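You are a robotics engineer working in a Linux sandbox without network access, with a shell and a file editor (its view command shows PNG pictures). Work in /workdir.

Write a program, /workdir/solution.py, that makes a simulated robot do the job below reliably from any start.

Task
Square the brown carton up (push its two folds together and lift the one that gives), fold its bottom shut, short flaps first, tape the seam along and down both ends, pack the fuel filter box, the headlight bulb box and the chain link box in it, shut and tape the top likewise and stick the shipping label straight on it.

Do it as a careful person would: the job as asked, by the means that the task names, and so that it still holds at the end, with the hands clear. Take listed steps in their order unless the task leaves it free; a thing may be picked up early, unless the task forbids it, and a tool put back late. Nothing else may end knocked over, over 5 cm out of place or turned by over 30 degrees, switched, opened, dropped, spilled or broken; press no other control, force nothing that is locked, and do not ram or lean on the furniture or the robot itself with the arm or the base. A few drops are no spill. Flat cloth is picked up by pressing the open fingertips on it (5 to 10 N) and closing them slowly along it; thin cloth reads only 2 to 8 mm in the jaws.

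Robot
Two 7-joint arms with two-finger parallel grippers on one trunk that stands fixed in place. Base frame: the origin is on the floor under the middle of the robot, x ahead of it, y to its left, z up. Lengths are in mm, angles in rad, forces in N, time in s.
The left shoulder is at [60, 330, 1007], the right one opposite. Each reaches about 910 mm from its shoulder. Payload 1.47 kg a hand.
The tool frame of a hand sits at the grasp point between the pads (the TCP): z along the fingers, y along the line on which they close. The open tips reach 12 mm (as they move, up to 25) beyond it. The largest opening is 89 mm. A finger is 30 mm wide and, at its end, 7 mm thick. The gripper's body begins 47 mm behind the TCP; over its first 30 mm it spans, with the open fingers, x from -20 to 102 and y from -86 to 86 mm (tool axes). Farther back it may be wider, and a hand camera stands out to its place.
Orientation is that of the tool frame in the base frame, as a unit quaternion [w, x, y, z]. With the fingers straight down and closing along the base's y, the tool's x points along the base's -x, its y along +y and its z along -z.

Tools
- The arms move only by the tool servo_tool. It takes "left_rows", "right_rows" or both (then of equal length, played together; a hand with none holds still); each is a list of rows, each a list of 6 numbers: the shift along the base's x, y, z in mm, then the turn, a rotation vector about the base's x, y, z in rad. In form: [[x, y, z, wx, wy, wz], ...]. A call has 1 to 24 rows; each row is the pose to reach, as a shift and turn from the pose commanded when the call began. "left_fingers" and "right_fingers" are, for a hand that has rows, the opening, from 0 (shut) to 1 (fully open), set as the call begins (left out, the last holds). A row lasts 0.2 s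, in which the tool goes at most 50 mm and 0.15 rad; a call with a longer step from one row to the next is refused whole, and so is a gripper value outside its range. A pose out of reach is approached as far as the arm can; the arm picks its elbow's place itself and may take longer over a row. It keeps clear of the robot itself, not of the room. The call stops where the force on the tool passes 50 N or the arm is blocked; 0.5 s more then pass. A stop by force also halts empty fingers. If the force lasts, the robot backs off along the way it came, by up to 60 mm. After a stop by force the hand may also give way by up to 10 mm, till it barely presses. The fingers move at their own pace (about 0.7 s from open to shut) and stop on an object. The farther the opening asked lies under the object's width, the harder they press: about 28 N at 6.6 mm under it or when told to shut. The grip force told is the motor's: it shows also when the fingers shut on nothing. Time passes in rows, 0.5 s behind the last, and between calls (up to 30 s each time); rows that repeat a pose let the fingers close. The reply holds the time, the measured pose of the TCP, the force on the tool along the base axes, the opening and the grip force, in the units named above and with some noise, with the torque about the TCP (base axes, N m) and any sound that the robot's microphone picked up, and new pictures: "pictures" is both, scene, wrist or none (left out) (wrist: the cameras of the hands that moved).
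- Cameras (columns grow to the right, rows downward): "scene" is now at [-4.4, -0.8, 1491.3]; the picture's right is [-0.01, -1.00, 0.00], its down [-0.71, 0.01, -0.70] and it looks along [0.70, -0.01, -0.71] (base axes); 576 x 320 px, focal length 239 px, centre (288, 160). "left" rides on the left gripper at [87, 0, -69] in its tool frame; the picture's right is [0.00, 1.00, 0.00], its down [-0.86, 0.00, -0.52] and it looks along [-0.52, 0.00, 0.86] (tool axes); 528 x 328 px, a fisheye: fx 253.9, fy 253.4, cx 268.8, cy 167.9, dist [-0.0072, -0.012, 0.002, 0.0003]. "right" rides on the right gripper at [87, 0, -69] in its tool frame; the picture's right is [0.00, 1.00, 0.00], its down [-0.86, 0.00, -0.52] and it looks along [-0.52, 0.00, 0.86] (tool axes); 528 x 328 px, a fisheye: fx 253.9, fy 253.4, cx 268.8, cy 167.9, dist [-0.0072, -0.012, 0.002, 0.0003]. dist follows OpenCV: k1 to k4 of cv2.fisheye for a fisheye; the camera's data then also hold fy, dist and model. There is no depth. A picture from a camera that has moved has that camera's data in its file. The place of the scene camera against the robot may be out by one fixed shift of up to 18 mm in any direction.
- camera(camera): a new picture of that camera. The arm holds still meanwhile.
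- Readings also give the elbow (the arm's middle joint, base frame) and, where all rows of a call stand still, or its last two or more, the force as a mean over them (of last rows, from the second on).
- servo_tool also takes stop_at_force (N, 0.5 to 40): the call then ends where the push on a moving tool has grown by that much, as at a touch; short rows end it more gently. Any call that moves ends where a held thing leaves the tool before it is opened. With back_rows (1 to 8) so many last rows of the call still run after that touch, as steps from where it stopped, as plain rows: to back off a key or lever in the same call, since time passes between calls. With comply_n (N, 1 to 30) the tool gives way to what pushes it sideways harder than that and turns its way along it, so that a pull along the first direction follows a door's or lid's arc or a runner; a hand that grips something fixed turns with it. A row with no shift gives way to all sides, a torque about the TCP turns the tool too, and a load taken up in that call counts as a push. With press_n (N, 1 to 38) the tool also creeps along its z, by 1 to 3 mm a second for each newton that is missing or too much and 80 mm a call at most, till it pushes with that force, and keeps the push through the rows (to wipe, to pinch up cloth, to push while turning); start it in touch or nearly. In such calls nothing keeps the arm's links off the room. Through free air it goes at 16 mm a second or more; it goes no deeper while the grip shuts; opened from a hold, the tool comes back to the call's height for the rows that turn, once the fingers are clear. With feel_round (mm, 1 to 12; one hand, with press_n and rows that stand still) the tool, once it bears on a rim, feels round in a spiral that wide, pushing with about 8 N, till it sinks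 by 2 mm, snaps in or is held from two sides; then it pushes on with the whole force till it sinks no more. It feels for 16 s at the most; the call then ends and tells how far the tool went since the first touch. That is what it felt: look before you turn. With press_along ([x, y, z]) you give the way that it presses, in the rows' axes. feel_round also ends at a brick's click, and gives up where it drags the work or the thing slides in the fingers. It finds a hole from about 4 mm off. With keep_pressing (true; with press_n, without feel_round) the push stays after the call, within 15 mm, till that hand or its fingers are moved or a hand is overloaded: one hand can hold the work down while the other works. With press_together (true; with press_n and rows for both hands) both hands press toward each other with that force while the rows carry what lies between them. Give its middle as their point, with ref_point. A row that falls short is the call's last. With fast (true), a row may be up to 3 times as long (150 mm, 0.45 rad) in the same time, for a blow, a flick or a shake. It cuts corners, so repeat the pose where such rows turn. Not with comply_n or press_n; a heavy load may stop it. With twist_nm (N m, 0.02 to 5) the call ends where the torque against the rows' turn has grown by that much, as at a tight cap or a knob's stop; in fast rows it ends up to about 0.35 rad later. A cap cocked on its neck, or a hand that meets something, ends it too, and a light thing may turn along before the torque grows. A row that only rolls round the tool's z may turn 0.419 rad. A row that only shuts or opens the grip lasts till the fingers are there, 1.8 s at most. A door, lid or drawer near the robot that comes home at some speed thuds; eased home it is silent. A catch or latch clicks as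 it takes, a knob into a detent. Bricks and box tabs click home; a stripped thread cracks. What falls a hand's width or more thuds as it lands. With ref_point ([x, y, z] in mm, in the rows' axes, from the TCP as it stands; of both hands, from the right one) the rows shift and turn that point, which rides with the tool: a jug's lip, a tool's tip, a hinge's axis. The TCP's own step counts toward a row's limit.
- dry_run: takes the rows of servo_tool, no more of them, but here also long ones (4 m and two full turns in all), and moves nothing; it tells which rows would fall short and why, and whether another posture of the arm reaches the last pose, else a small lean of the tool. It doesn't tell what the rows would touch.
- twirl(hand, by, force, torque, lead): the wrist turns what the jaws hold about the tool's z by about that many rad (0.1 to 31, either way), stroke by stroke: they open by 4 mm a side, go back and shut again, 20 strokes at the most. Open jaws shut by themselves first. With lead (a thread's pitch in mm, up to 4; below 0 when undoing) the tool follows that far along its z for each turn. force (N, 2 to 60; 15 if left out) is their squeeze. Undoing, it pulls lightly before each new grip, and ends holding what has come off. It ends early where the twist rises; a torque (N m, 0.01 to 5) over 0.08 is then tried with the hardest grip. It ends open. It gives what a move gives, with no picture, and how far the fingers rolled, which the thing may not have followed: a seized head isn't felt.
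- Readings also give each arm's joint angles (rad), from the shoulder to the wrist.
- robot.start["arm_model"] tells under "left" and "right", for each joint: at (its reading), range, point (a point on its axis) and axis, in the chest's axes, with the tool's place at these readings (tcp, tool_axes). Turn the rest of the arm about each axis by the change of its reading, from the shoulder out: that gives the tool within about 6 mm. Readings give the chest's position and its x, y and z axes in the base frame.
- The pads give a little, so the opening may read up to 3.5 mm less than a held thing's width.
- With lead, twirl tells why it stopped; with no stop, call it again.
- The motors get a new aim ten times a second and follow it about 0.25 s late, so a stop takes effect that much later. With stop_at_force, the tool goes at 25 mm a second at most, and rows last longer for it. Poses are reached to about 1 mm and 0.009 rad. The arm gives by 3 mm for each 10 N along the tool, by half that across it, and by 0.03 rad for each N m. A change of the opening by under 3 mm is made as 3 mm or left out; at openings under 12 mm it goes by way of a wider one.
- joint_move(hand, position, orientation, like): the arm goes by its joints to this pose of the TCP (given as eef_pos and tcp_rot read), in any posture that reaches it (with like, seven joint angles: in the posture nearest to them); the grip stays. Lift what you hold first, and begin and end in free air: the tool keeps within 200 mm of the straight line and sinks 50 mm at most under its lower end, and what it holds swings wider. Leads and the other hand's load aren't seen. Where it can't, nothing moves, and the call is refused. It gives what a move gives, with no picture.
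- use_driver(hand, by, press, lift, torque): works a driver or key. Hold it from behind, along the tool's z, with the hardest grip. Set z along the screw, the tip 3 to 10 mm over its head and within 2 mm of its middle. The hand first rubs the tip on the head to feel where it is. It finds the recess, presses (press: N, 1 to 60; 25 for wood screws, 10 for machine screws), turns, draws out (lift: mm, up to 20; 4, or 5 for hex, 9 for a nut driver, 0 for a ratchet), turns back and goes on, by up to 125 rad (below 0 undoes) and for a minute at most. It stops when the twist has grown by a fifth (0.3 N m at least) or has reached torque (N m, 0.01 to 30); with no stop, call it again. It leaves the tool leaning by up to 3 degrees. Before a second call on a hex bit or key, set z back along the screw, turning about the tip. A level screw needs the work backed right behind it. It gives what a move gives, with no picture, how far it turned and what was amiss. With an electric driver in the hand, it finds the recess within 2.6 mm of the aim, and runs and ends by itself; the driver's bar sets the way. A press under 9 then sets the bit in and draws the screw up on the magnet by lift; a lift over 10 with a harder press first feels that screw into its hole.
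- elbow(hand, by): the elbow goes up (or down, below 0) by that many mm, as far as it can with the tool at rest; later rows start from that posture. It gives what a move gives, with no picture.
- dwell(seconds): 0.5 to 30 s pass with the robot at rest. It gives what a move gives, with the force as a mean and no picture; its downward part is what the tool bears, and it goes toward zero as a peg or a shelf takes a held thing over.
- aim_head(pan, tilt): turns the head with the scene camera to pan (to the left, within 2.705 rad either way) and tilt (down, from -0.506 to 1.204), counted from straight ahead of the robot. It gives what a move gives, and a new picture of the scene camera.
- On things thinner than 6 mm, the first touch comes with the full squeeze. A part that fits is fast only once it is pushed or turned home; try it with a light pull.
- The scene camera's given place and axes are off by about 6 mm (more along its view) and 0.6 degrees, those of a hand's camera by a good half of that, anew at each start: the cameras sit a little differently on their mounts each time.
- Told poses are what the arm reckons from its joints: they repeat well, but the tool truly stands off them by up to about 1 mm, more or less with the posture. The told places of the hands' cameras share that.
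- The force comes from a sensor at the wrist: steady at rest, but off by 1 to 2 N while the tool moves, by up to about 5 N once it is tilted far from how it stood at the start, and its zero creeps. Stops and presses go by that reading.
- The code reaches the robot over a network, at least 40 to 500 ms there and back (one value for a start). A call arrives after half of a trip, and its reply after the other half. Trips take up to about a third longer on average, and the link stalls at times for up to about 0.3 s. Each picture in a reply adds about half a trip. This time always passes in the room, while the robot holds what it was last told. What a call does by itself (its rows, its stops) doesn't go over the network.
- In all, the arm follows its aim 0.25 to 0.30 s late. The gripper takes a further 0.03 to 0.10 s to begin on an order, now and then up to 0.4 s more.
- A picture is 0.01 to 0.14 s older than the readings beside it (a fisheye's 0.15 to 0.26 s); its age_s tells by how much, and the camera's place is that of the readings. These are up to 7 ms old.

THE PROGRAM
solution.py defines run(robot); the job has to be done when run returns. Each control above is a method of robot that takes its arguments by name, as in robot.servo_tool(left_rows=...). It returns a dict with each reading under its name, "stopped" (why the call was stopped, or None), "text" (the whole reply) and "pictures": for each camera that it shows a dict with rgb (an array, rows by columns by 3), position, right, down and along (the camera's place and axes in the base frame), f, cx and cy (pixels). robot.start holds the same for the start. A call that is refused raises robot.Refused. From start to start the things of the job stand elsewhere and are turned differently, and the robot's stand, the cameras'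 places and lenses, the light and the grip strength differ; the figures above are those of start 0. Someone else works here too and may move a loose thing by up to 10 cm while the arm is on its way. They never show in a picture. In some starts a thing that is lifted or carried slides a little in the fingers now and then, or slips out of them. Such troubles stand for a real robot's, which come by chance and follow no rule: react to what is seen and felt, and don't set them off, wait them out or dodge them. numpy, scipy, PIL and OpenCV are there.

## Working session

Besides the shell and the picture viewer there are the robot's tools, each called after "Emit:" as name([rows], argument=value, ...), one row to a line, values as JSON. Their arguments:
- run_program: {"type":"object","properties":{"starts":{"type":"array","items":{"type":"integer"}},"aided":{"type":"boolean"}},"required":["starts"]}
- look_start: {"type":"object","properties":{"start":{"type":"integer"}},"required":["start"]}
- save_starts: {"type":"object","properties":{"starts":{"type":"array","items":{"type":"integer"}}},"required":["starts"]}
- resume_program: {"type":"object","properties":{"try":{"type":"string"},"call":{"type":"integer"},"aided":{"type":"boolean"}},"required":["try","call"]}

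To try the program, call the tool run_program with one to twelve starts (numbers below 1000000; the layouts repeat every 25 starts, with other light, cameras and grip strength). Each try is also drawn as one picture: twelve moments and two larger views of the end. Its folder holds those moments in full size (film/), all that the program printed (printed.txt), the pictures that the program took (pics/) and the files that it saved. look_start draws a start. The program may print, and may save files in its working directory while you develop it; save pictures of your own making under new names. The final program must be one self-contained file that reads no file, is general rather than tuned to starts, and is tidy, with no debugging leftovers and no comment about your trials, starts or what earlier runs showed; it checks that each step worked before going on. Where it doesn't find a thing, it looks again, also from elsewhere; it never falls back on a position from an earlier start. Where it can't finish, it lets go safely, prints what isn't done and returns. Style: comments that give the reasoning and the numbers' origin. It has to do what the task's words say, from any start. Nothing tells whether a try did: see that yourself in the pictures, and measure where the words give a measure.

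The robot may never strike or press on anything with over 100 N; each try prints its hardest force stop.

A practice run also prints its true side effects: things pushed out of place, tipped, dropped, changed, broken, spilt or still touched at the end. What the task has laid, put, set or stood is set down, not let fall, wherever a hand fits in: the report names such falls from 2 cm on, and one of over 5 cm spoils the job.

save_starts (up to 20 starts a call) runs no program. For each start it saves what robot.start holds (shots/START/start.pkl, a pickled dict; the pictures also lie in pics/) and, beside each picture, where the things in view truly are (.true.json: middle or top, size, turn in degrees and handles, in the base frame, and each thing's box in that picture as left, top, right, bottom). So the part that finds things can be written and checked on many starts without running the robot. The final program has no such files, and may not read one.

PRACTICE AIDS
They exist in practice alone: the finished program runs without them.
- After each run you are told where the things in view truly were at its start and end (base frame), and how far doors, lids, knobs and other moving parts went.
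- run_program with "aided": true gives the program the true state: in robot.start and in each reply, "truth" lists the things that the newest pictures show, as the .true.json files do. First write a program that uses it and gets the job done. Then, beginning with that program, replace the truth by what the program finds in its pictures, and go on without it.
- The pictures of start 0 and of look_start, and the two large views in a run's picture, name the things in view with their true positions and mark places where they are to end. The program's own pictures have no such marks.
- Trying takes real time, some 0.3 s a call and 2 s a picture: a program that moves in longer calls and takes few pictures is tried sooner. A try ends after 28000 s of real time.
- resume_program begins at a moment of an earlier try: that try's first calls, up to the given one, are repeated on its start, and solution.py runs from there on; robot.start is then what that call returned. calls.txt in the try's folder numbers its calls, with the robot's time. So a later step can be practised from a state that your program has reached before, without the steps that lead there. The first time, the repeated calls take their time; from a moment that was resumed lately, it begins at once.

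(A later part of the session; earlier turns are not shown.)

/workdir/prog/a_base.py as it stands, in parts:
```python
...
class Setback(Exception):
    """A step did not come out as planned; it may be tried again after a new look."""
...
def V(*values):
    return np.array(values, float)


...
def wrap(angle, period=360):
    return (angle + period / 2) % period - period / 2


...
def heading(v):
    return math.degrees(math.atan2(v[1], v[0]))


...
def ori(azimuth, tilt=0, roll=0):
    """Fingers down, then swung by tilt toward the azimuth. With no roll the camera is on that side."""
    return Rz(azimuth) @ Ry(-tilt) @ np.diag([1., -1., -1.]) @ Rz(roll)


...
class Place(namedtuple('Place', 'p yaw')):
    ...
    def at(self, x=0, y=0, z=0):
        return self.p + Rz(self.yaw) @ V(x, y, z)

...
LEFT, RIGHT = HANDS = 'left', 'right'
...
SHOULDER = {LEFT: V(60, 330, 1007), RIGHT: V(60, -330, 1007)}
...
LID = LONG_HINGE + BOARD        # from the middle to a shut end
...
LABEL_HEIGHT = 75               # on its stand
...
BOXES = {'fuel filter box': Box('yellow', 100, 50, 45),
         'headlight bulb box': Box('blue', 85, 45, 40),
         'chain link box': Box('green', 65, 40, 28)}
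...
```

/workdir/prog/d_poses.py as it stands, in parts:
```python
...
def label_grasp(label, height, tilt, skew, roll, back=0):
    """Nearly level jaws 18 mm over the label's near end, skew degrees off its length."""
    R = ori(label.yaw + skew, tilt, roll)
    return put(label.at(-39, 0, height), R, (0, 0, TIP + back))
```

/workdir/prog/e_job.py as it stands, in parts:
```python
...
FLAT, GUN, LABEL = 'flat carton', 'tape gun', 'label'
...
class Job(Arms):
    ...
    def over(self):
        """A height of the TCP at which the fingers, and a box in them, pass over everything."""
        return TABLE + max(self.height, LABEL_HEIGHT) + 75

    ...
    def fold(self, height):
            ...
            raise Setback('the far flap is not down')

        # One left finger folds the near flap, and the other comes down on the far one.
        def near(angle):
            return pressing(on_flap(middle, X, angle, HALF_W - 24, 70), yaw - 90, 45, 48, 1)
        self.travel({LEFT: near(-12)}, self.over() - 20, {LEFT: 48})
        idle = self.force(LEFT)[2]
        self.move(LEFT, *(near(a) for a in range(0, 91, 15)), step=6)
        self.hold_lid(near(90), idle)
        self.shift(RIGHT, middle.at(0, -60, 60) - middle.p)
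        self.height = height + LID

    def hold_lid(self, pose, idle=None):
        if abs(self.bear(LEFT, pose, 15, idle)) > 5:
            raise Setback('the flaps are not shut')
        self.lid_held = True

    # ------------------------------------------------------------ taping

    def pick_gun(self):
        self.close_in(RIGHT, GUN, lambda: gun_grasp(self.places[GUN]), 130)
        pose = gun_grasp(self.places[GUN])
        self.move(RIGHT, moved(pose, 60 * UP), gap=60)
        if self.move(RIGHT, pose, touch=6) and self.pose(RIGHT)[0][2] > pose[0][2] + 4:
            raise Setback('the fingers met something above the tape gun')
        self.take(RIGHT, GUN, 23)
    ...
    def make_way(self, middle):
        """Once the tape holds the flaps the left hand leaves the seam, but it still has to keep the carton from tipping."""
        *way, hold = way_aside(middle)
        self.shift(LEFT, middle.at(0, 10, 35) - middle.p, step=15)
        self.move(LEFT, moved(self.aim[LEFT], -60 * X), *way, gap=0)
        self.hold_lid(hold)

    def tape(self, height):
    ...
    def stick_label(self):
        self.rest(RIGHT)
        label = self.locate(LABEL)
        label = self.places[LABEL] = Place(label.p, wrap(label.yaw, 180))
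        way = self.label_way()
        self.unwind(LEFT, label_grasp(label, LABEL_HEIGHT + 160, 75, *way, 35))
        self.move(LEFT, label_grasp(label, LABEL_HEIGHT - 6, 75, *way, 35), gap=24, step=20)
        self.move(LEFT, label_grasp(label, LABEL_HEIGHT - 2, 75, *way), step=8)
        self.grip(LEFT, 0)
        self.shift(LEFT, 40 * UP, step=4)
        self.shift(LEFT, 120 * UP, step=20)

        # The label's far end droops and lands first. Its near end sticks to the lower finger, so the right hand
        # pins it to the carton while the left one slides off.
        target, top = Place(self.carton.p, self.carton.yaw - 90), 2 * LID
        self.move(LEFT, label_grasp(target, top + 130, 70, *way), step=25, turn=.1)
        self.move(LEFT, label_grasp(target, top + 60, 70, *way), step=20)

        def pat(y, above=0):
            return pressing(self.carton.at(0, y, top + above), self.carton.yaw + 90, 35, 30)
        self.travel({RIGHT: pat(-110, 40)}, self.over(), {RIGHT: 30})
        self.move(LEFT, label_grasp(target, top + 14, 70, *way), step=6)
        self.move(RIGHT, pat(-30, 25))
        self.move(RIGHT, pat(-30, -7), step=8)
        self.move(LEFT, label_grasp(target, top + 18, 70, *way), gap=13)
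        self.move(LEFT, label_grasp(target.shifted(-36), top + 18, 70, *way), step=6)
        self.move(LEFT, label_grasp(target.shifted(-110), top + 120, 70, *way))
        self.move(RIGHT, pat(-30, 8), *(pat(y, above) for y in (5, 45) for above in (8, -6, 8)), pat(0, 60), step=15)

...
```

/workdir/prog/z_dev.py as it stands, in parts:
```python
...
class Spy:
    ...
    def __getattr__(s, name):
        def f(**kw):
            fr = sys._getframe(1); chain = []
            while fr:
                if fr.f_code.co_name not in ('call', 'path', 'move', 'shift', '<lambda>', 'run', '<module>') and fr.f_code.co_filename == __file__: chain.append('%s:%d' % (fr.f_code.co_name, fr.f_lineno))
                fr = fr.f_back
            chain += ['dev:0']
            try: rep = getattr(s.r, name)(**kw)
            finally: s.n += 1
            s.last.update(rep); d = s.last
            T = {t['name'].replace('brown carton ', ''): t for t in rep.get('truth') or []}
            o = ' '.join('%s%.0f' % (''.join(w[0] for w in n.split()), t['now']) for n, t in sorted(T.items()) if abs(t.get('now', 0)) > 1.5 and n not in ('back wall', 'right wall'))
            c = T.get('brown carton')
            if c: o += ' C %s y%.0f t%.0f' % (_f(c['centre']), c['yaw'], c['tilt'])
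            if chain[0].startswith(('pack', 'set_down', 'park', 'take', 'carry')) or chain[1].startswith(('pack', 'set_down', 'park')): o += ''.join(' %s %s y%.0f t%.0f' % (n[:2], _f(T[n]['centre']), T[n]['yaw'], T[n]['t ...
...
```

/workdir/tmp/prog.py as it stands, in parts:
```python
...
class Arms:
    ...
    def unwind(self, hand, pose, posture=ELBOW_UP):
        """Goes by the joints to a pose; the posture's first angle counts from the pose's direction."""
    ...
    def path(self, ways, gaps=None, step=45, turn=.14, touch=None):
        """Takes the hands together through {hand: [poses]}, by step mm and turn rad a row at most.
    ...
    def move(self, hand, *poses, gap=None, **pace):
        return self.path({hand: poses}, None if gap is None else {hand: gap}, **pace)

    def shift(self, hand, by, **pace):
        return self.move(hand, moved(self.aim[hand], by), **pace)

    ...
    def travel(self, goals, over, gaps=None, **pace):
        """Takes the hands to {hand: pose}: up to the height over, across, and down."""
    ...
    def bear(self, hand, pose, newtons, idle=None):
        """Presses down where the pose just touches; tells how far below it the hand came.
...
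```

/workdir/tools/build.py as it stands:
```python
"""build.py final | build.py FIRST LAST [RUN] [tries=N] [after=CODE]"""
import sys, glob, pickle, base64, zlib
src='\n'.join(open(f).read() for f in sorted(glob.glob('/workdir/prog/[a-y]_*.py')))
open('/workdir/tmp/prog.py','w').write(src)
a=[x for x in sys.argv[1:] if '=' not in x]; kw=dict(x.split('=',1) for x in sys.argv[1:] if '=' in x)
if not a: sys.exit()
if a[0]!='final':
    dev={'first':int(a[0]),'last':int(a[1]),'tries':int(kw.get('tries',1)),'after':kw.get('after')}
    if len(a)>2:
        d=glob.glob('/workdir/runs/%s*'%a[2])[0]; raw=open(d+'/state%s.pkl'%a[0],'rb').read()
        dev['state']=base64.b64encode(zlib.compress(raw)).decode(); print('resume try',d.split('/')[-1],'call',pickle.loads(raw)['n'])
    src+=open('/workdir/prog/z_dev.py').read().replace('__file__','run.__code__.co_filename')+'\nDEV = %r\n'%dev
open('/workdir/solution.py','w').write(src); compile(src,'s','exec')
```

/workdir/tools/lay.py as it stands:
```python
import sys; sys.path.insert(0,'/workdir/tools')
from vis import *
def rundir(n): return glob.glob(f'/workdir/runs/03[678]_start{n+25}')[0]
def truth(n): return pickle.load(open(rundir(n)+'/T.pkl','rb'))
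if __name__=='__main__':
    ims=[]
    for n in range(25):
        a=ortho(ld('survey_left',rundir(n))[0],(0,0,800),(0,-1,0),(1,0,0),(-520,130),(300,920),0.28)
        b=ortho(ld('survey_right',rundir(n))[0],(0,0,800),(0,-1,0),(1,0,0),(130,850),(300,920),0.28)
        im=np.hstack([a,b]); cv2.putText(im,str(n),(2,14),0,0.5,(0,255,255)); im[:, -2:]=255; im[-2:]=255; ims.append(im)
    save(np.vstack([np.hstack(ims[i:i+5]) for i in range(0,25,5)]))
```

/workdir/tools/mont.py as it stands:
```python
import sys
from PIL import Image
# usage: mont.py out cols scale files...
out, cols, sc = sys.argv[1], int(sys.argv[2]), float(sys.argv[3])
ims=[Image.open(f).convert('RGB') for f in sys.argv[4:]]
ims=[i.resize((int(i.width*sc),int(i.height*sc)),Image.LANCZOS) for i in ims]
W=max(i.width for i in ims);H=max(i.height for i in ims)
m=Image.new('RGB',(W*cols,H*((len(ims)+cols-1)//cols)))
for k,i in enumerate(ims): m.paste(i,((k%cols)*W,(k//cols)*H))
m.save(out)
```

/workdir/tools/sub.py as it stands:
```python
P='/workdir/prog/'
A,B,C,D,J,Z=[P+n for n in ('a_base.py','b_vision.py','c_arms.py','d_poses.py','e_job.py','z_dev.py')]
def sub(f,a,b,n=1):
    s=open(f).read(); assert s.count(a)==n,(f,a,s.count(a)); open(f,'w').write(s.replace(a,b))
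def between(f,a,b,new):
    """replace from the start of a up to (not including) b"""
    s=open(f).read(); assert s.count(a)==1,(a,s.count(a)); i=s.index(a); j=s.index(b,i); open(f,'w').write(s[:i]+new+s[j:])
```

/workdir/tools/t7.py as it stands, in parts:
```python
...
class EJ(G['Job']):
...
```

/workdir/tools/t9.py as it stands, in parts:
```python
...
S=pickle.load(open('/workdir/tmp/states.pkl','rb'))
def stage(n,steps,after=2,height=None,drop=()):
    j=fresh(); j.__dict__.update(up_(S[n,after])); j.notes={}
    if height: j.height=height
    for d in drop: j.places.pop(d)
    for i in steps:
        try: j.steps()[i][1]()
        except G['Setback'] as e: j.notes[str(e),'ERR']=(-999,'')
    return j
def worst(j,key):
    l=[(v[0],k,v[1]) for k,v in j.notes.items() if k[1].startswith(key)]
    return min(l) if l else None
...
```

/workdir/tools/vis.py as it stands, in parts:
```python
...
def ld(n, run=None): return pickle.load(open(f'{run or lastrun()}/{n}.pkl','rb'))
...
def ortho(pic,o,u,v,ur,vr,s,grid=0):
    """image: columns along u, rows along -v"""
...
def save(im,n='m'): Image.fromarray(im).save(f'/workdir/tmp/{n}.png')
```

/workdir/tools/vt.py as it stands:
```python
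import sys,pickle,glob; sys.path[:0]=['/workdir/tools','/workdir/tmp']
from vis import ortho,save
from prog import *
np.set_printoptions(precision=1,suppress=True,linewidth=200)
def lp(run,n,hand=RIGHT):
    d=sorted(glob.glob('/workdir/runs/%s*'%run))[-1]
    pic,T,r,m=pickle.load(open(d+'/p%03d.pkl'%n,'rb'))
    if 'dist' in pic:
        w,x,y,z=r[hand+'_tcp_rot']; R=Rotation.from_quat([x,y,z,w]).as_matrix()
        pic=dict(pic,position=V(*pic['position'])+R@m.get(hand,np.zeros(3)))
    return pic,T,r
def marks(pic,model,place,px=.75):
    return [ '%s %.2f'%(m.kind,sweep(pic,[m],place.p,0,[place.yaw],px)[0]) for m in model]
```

```bash
cd /workdir; cat src/e20.py; cat runs/033_start2/log.txt | cut -c1-220 | tail -25; ls tmp/*.png | head -40; ls runs/033_start2/pics runs/031_start2/pics; python3 tools/mont.py tmp/m.png 2 1 $(ls runs/033_start2/pics/*.png | tail -3) runs/047_start2/pics/$(ls runs/047_start2/pics | grep right | sed -n 3p)
```

```text
def run(robot):
    b = Bot(robot)
    top = V(495, -188, 975.5)
    def lab(tag):
        l = b.T().get('shipping label'); b.log(b.n, tag, l and (l['centre'], l['yaw'], l['tilt'], l['foot_top_z']), b.last.pop('heard', ''), b.gap(L), b.force(L), b.force(R_), b.T().get('brown carton', {}).get('centre'))
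    RL = ori(-90, 70, 90); RR = ori(90, 35)
    P = lambda s, z: at(top + V(0, s, z), RL, [0, 0, 25])
    Q = lambda s, z, x=0: at(top + V(x, s, z), RR, [-15, 0, 25])
    b.move(R_, *Q(-30, 20), gap=30); b.move(R_, *Q(-30, -7), step=4); lab('press')
    b.move(L, *P(39, 18), gap=13); lab('open')
    for s in (44, 50, 56, 62, 75):
        b.move(L, *P(s, 18), step=4); lab('back')
    b.move(L, *P(130, 60), step=20); lab('back'); b.snap(L, 'f')
    b.move(R_, *Q(-30, 10), step=4); lab('off')
    b.move(R_, *Q(-100, 50)); b.snap(R_, 'e')
    for s in (-50, -25, 0, 25, 50):
        b.move(R_, *Q(s, 10)); b.move(R_, *Q(s, -6), step=4); lab('press'); b.move(R_, *Q(s, 10))
    b.snap(L, 'g')
    b.move(R_, *Q(-100, 50)); b.snap(R_, 'e')
2 press 75 493.3 ([495.0, -186.0, 975.0], 180.0, 1, [974.0, 976.0])  [-0.1 -0.2 -0.3] [-1.1  0.  13.3] [[419.0, -187.0, 924.0], 90]
4 press 119 496.7 ([495.0, -186.0, 975.0], 180.0, 1, [974.0, 976.0])  [-0.3 -0.4  0. ] [-0.7 -3.  13.2] [[419.0, -187.0, 924.0], 90]
6 press 162 500.1 ([495.0, -186.0, 975.0], -180.0, 1, [974.0, 976.0])  [ 0.  -0.1 -0.1] [-0.4 -1.6 11.9] [[419.0, -187.0, 924.0], 90]
8 press 201 503.4 ([496.0, -185.0, 975.0], -180.0, 1, [974.0, 976.0])  [-0.3 -0.1  0.1] [-1.4 -2.6 12.5] [[420.0, -186.0, 924.0], 90]
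14 sq 521 516.3 ([496.0, -188.0, 975.0], 180.0, 1, [975.0, 976.0])  [-0.9  8.8  2.8] [-0.9 -9.1  1.1] [[420.0, -189.0, 924.0], 90]
15 turned 603 520.9 ([547.0, -257.0, 939.0], 2.0, 122, [902.0, 976.0])  [ 0.1 11.9 -0.5] [ -0.5 -12.    0.2] [[541.0, -255.0, 1035.0], 146]
tmp/m.png
tmp/m1.png
tmp/m2.png
tmp/s0.png
runs/031_start2/pics:
263_left.json
263_left.png
266_right.json
266_right.png
283_left.json
283_left.png
285_right.json
285_right.png

runs/033_start2/pics:
287_right.json
287_right.png
300_scene.json
300_scene.pngTraceback (most recent call last):
  File "/workdir/tools/mont.py", line 5, in <module>
    ims=[Image.open(f).convert('RGB') for f in sys.argv[4:]]
         ~~~~~~~~~~^^^
    raise UnidentifiedImageError(msg)
PIL.UnidentifiedImageError: cannot identify image file 'runs/047_start2/pics/125_right.json'
```

View /workdir/tmp/m.png

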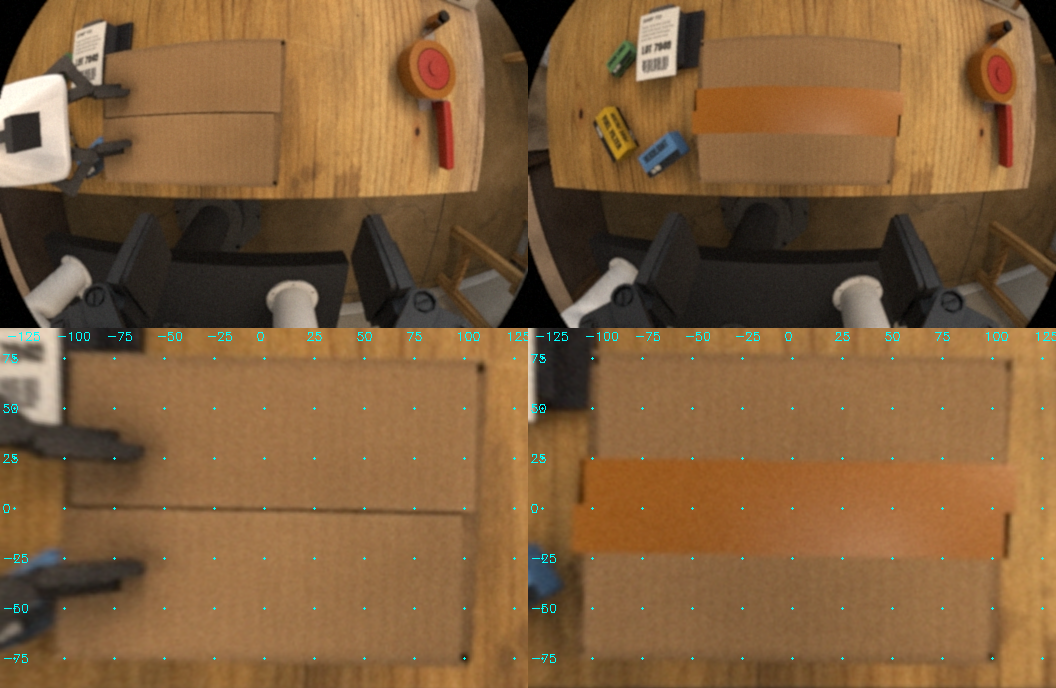

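View /workdir/runs/049_start2/film.png

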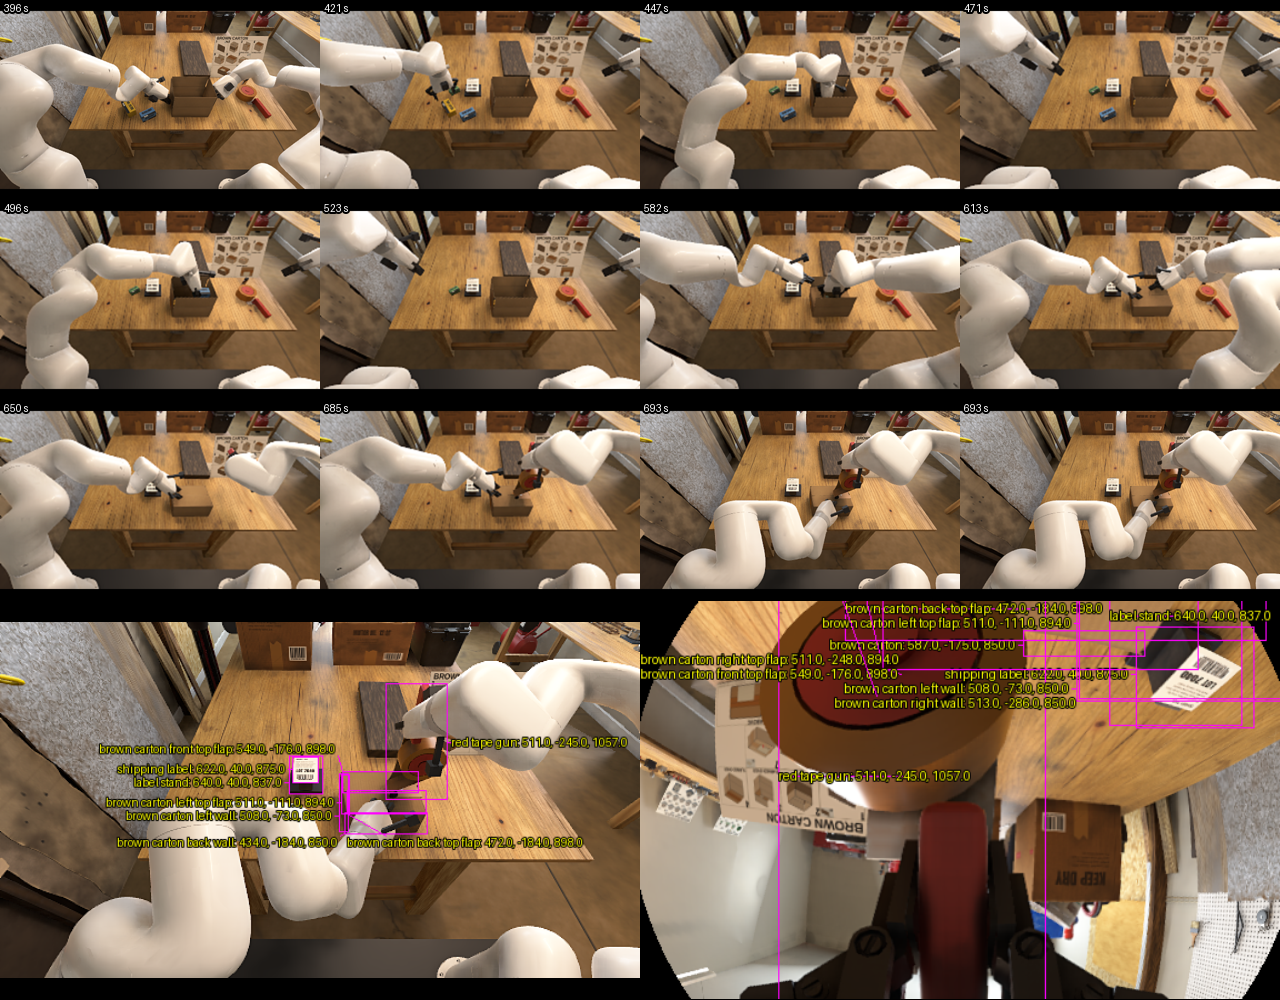

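```bash
cd /workdir && python3 - <<'E'
import sys; sys.path[:0]=['/workdir/tools']
from vt import *
from lay import ld,rundir
ims=[]
for n in range(25):
    pic=ld('survey_right',rundir(n))[0]; pic['position']=V(*pic['position'])
    im=ortho(pic,(0,0,800),(0,-1,0),(1,0,0),(-100,800),(340,1000),.3).copy()
    for x in (700,800): cv2.line(im,(0,int((1000-x)*.3)),(270,int((1000-x)*.3)),(0,255,255),1)
    cv2.putText(im,str(n),(3,190),0,.5,(255,255,255)); ims.append(im)
save(np.vstack([np.hstack(ims[i:i+5]) for i in range(0,25,5)]))
E
```

```text
(no output)
```

View /workdir/tmp/m.png

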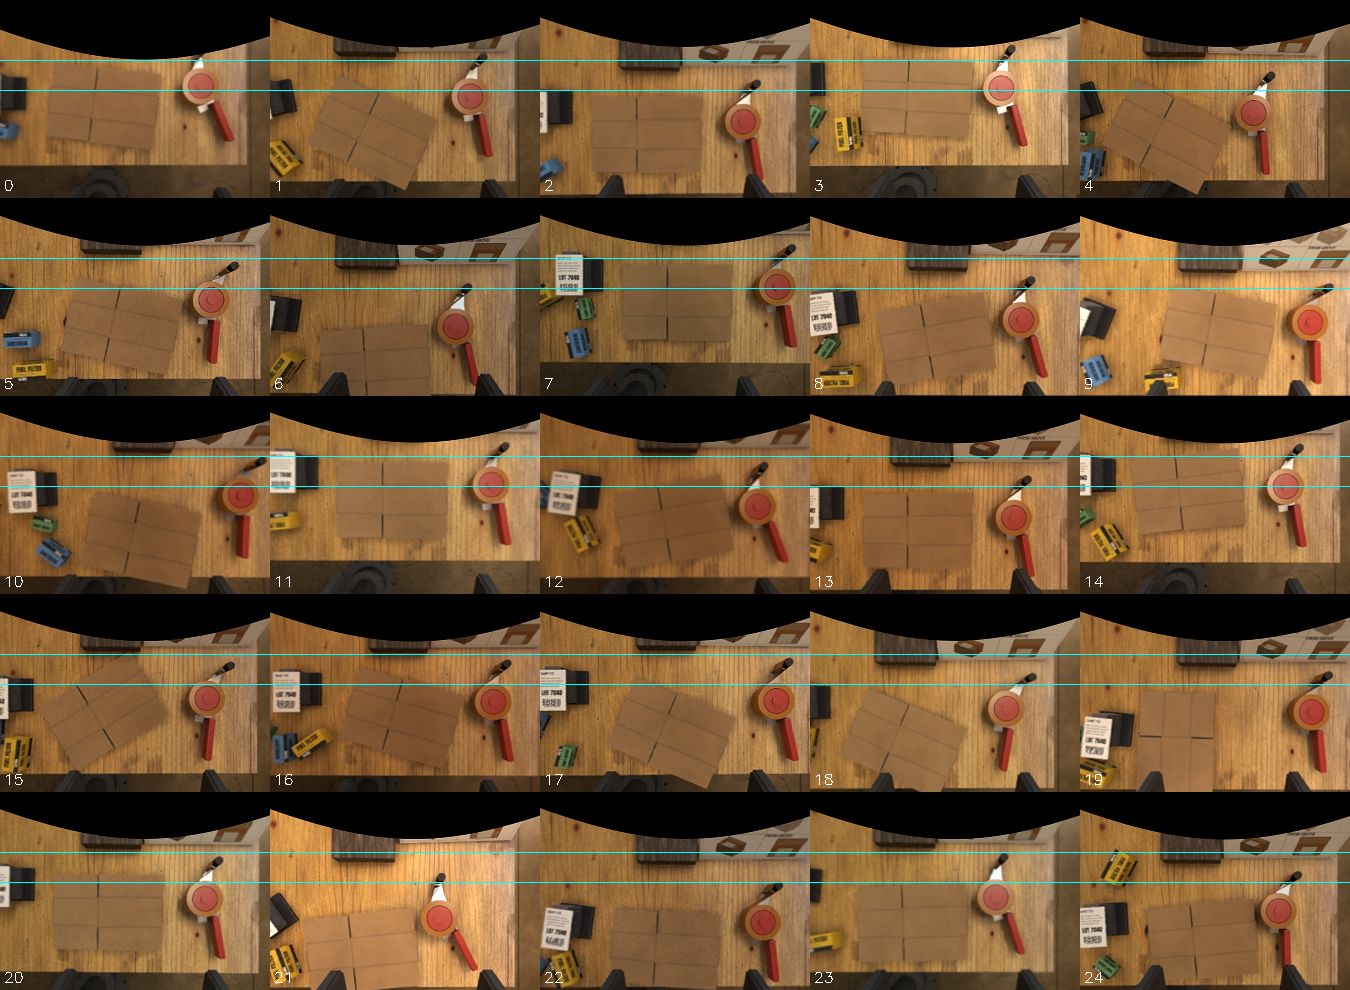

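```bash
cd /workdir && python3 - <<'E'
import sys; sys.path[:0]=['/workdir/tools']
from sub import *
sub(Z,"chain += ['dev:0']","chain += ['dev:0'] * 2")
sub(J,"        self.hold_lid(hold)\n","        self.bear(LEFT, hold, 15)\n")
between(J,"        self.hold_lid(near(90), idle)","    # ------------------------------------------------------------ taping","""        if not -3 < self.bear(LEFT, near(90), 15, idle) < 8:
            raise Setback('the flaps are not shut')
        self.shift(RIGHT, middle.at(0, -60, 60) - middle.p)
        self.height, self.lid_held = height + LID, True

""")
sub(J,"        self.unwind(LEFT, label_grasp(label, LABEL_HEIGHT + 160, 75, *way, 35))\n","""        hover = label_grasp(label, LABEL_HEIGHT + 130, 75, *way, 35)
        azimuth = heading(hover[0] - SHOULDER[LEFT])
        self.travel({LEFT: (hover[0], ori(azimuth, 30))}, self.over())
        self.unwind(LEFT, self.aim[LEFT])
        self.move(LEFT, (hover[0], ori(azimuth, 85)), hover)
""")
E
python3 tools/build.py; cd tools; cat > t10.py <<'E'
from t9 import *
for n in range(25):
    s=S[n,2]; print(n,s['places'][LABEL][1][:2].round(),round(wrap(s['places'][LABEL][2],180)),s['bench'][1][:2],end=' ')
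    for skew in (-30,-15,0,15,30):
        EJ.label_way=lambda s:(skew,-90)
        j=stage(n,(11,),height=2*LID,drop=BOXES)
        e,m,l=worst(j,'ERR'),worst(j,'lJ'),worst(j,'llink')
        print('|',skew,'ERR' if e else '',m and '%s %.2f'%(m[1][1],m[0]) or '',l and 'link %.0f'%l[0] or '',end='')
    print()
E
python3 t10.py
```

```text
0 [673.  78.] -1 [ 540. -170.] | -30 ERR lJ7 0.05 | -15 ERR lJ7 0.05 | 0  lJ7 0.14 | 15  lJ6 0.29 | 30  lJ6 0.14 link -8
1 [655.  67.] 12 [ 500. -190.] | -30 ERR lJ7 0.05 | -15  lJ7 0.05 | 0  lJ7 0.23 | 15  lJ6 0.13 link -24| 30 ERR lJ5 0.05 link -45
2 [622.  40.] 0 [ 500. -180.] | -30 ERR lJ7 0.05 | -15  lJ7 0.06 | 0  lJ6 0.30 | 15  lJ6 0.21 | 30  lJ6 0.05 link -18
3 [719. 104.] 2 [ 540. -170.] | -30 ERR lJ7 0.05 | -15 ERR lJ7 0.05 | 0  lJ7 0.10 | 15   link -4| 30  lJ6 0.17 link -45
4 [646.  83.] 19 [ 500. -180.] | -30 ERR lJ7 0.05 | -15  lJ7 0.05 | 0  lJ6 0.22 link 11| 15  lJ6 0.05 link -41| 30 ERR lJ6 0.05 link -45
5 [651. 123.] -20 [ 500. -210.] | -30 ERR lJ6 0.05 | -15 ERR lJ7 0.05 | 0  lJ7 0.29 | 15  lJ6 0.30 | 30  lJ6 0.28 
6 [597.  61.] -8 [ 490. -190.] | -30 ERR lJ7 0.05 | -15  lJ7 0.12 | 0  lJ6 0.26 | 15  lJ6 0.24 | 30  lJ6 0.14 
7 [722. -60.] 0 [ 540. -170.] | -30  lJ2 0.28 | -15  lJ2 0.29 link 11| 0   link -23| 15 ERR lJ4 0.28 link -23| 30 ERR lJ5 0.05 link -19
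8 [617.  -7.] 7 [ 500. -200.] | -30 ERR lJ7 0.05 | -15  lJ7 0.05 | 0  lJ7 0.20 | 15  lJ6 0.10 link -13| 30 ERR lJ5 0.05 link -21
9 [590.  61.] -22 [ 490. -180.] | -30 ERR lJ7 0.05 | -15  lJ7 0.17 | 0  lJ6 0.23 | 15  lJ6 0.25 | 30  lJ6 0.23 
10 [668. -39.] 3 [ 500. -180.] | -30 ERR lJ7 0.05 | -15  lJ7 0.05 | 0   link -15| 15  lJ6 0.20 link -23| 30 ERR lJ6 0.06 link -30
11 [722. -10.] 0 [ 540. -170.] | -30  lJ2 0.26 | -15  lJ2 0.23 | 0   link 9| 15   link -23| 30 ERR lJ5 0.05 link -35
12 [669. -40.] -8 [ 500. -180.] | -30 ERR lJ7 0.05 | -15  lJ7 0.05 | 0  lJ7 0.21 | 15   link -20| 30  lJ6 0.16 link -26
13 [622.  40.] 0 [ 500. -180.] | -30 ERR lJ7 0.05 | -15  lJ7 0.06 | 0  lJ6 0.30 | 15  lJ6 0.21 | 30  lJ6 0.05 link -18
14 [722.  40.] 0 [ 540. -170.] | -30 ERR lJ7 0.05 | -15 ERR lJ7 0.05 | 0   | 15   link -18| 30 ERR lJ5 0.05 link -45
15 [647.  45.] 0 [ 500. -180.] | -30 ERR lJ7 0.05 | -15  lJ7 0.05 | 0  lJ7 0.29 | 15  lJ6 0.24 | 30  lJ6 0.07 link -27
16 [672. -10.] 0 [ 500. -180.] | -30 ERR lJ7 0.05 | -15  lJ7 0.05 | 0  lJ7 0.21 | 15  lJ6 0.26 link -20| 30 ERR lJ6 0.10 link -44
17 [672. -10.] 0 [ 490. -200.] | -30 ERR lJ7 0.05 | -15  lJ7 0.05 | 0  lJ7 0.21 | 15  lJ6 0.26 link -19| 30 ERR lJ6 0.10 link -45
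18 [622.  90.] 0 [ 500. -180.] | -30 ERR lJ7 0.05 | -15  lJ7 0.08 | 0  lJ6 0.28 | 15  lJ6 0.23 | 30  lJ6 0.09 link 5
19 [536. -18.] -6 [ 440. -240.] | -30 ERR lJ7 0.05 | -15  lJ7 0.21 | 0  lJ6 0.24 | 15  lJ6 0.16 | 30  lJ6 0.05 
20 [672.  40.] 0 [ 500. -180.] | -30 ERR lJ7 0.05 | -15  lJ7 0.05 | 0  lJ7 0.26 | 15  lJ6 0.27 link -5| 30  lJ6 0.09 link -45
21 [571.  60.] 35 [ 470. -180.] | -30 ERR lJ7 0.05 | -15  lJ6 0.12 | 0  lJ6 0.05 link -21| 15 ERR lJ5 0.05 link -44| 30 ERR lJ5 0.05 link -26
22 [556. -19.] -8 [ 460. -230.] | -30 ERR lJ7 0.05 | -15  lJ7 0.15 | 0  lJ6 0.27 | 15  lJ6 0.19 | 30  lJ6 0.05 
23 [671. 113.] -5 [ 500. -180.] | -30 ERR lJ7 0.05 | -15  lJ7 0.06 | 0   | 15   | 30  lJ6 0.21 link -18
24 [558.  -2.] 3 [ 450. -210.] | -30 ERR lJ7 0.05 | -15  lJ7 0.24 | 0  lJ6 0.22 | 15  lJ6 0.10 link 11| 30  lJ6 0.05 link -19
```

```bash
cd /workdir && wc prog/*.py
```

```text
  185   972  6401 prog/a_base.py
  217  1941 11536 prog/b_vision.py
  157   907  7577 prog/c_arms.py
  138  1182  7189 prog/d_poses.py
  572  3582 30310 prog/e_job.py
   88   797  6015 prog/z_dev.py
 1357  9381 69028 total
```

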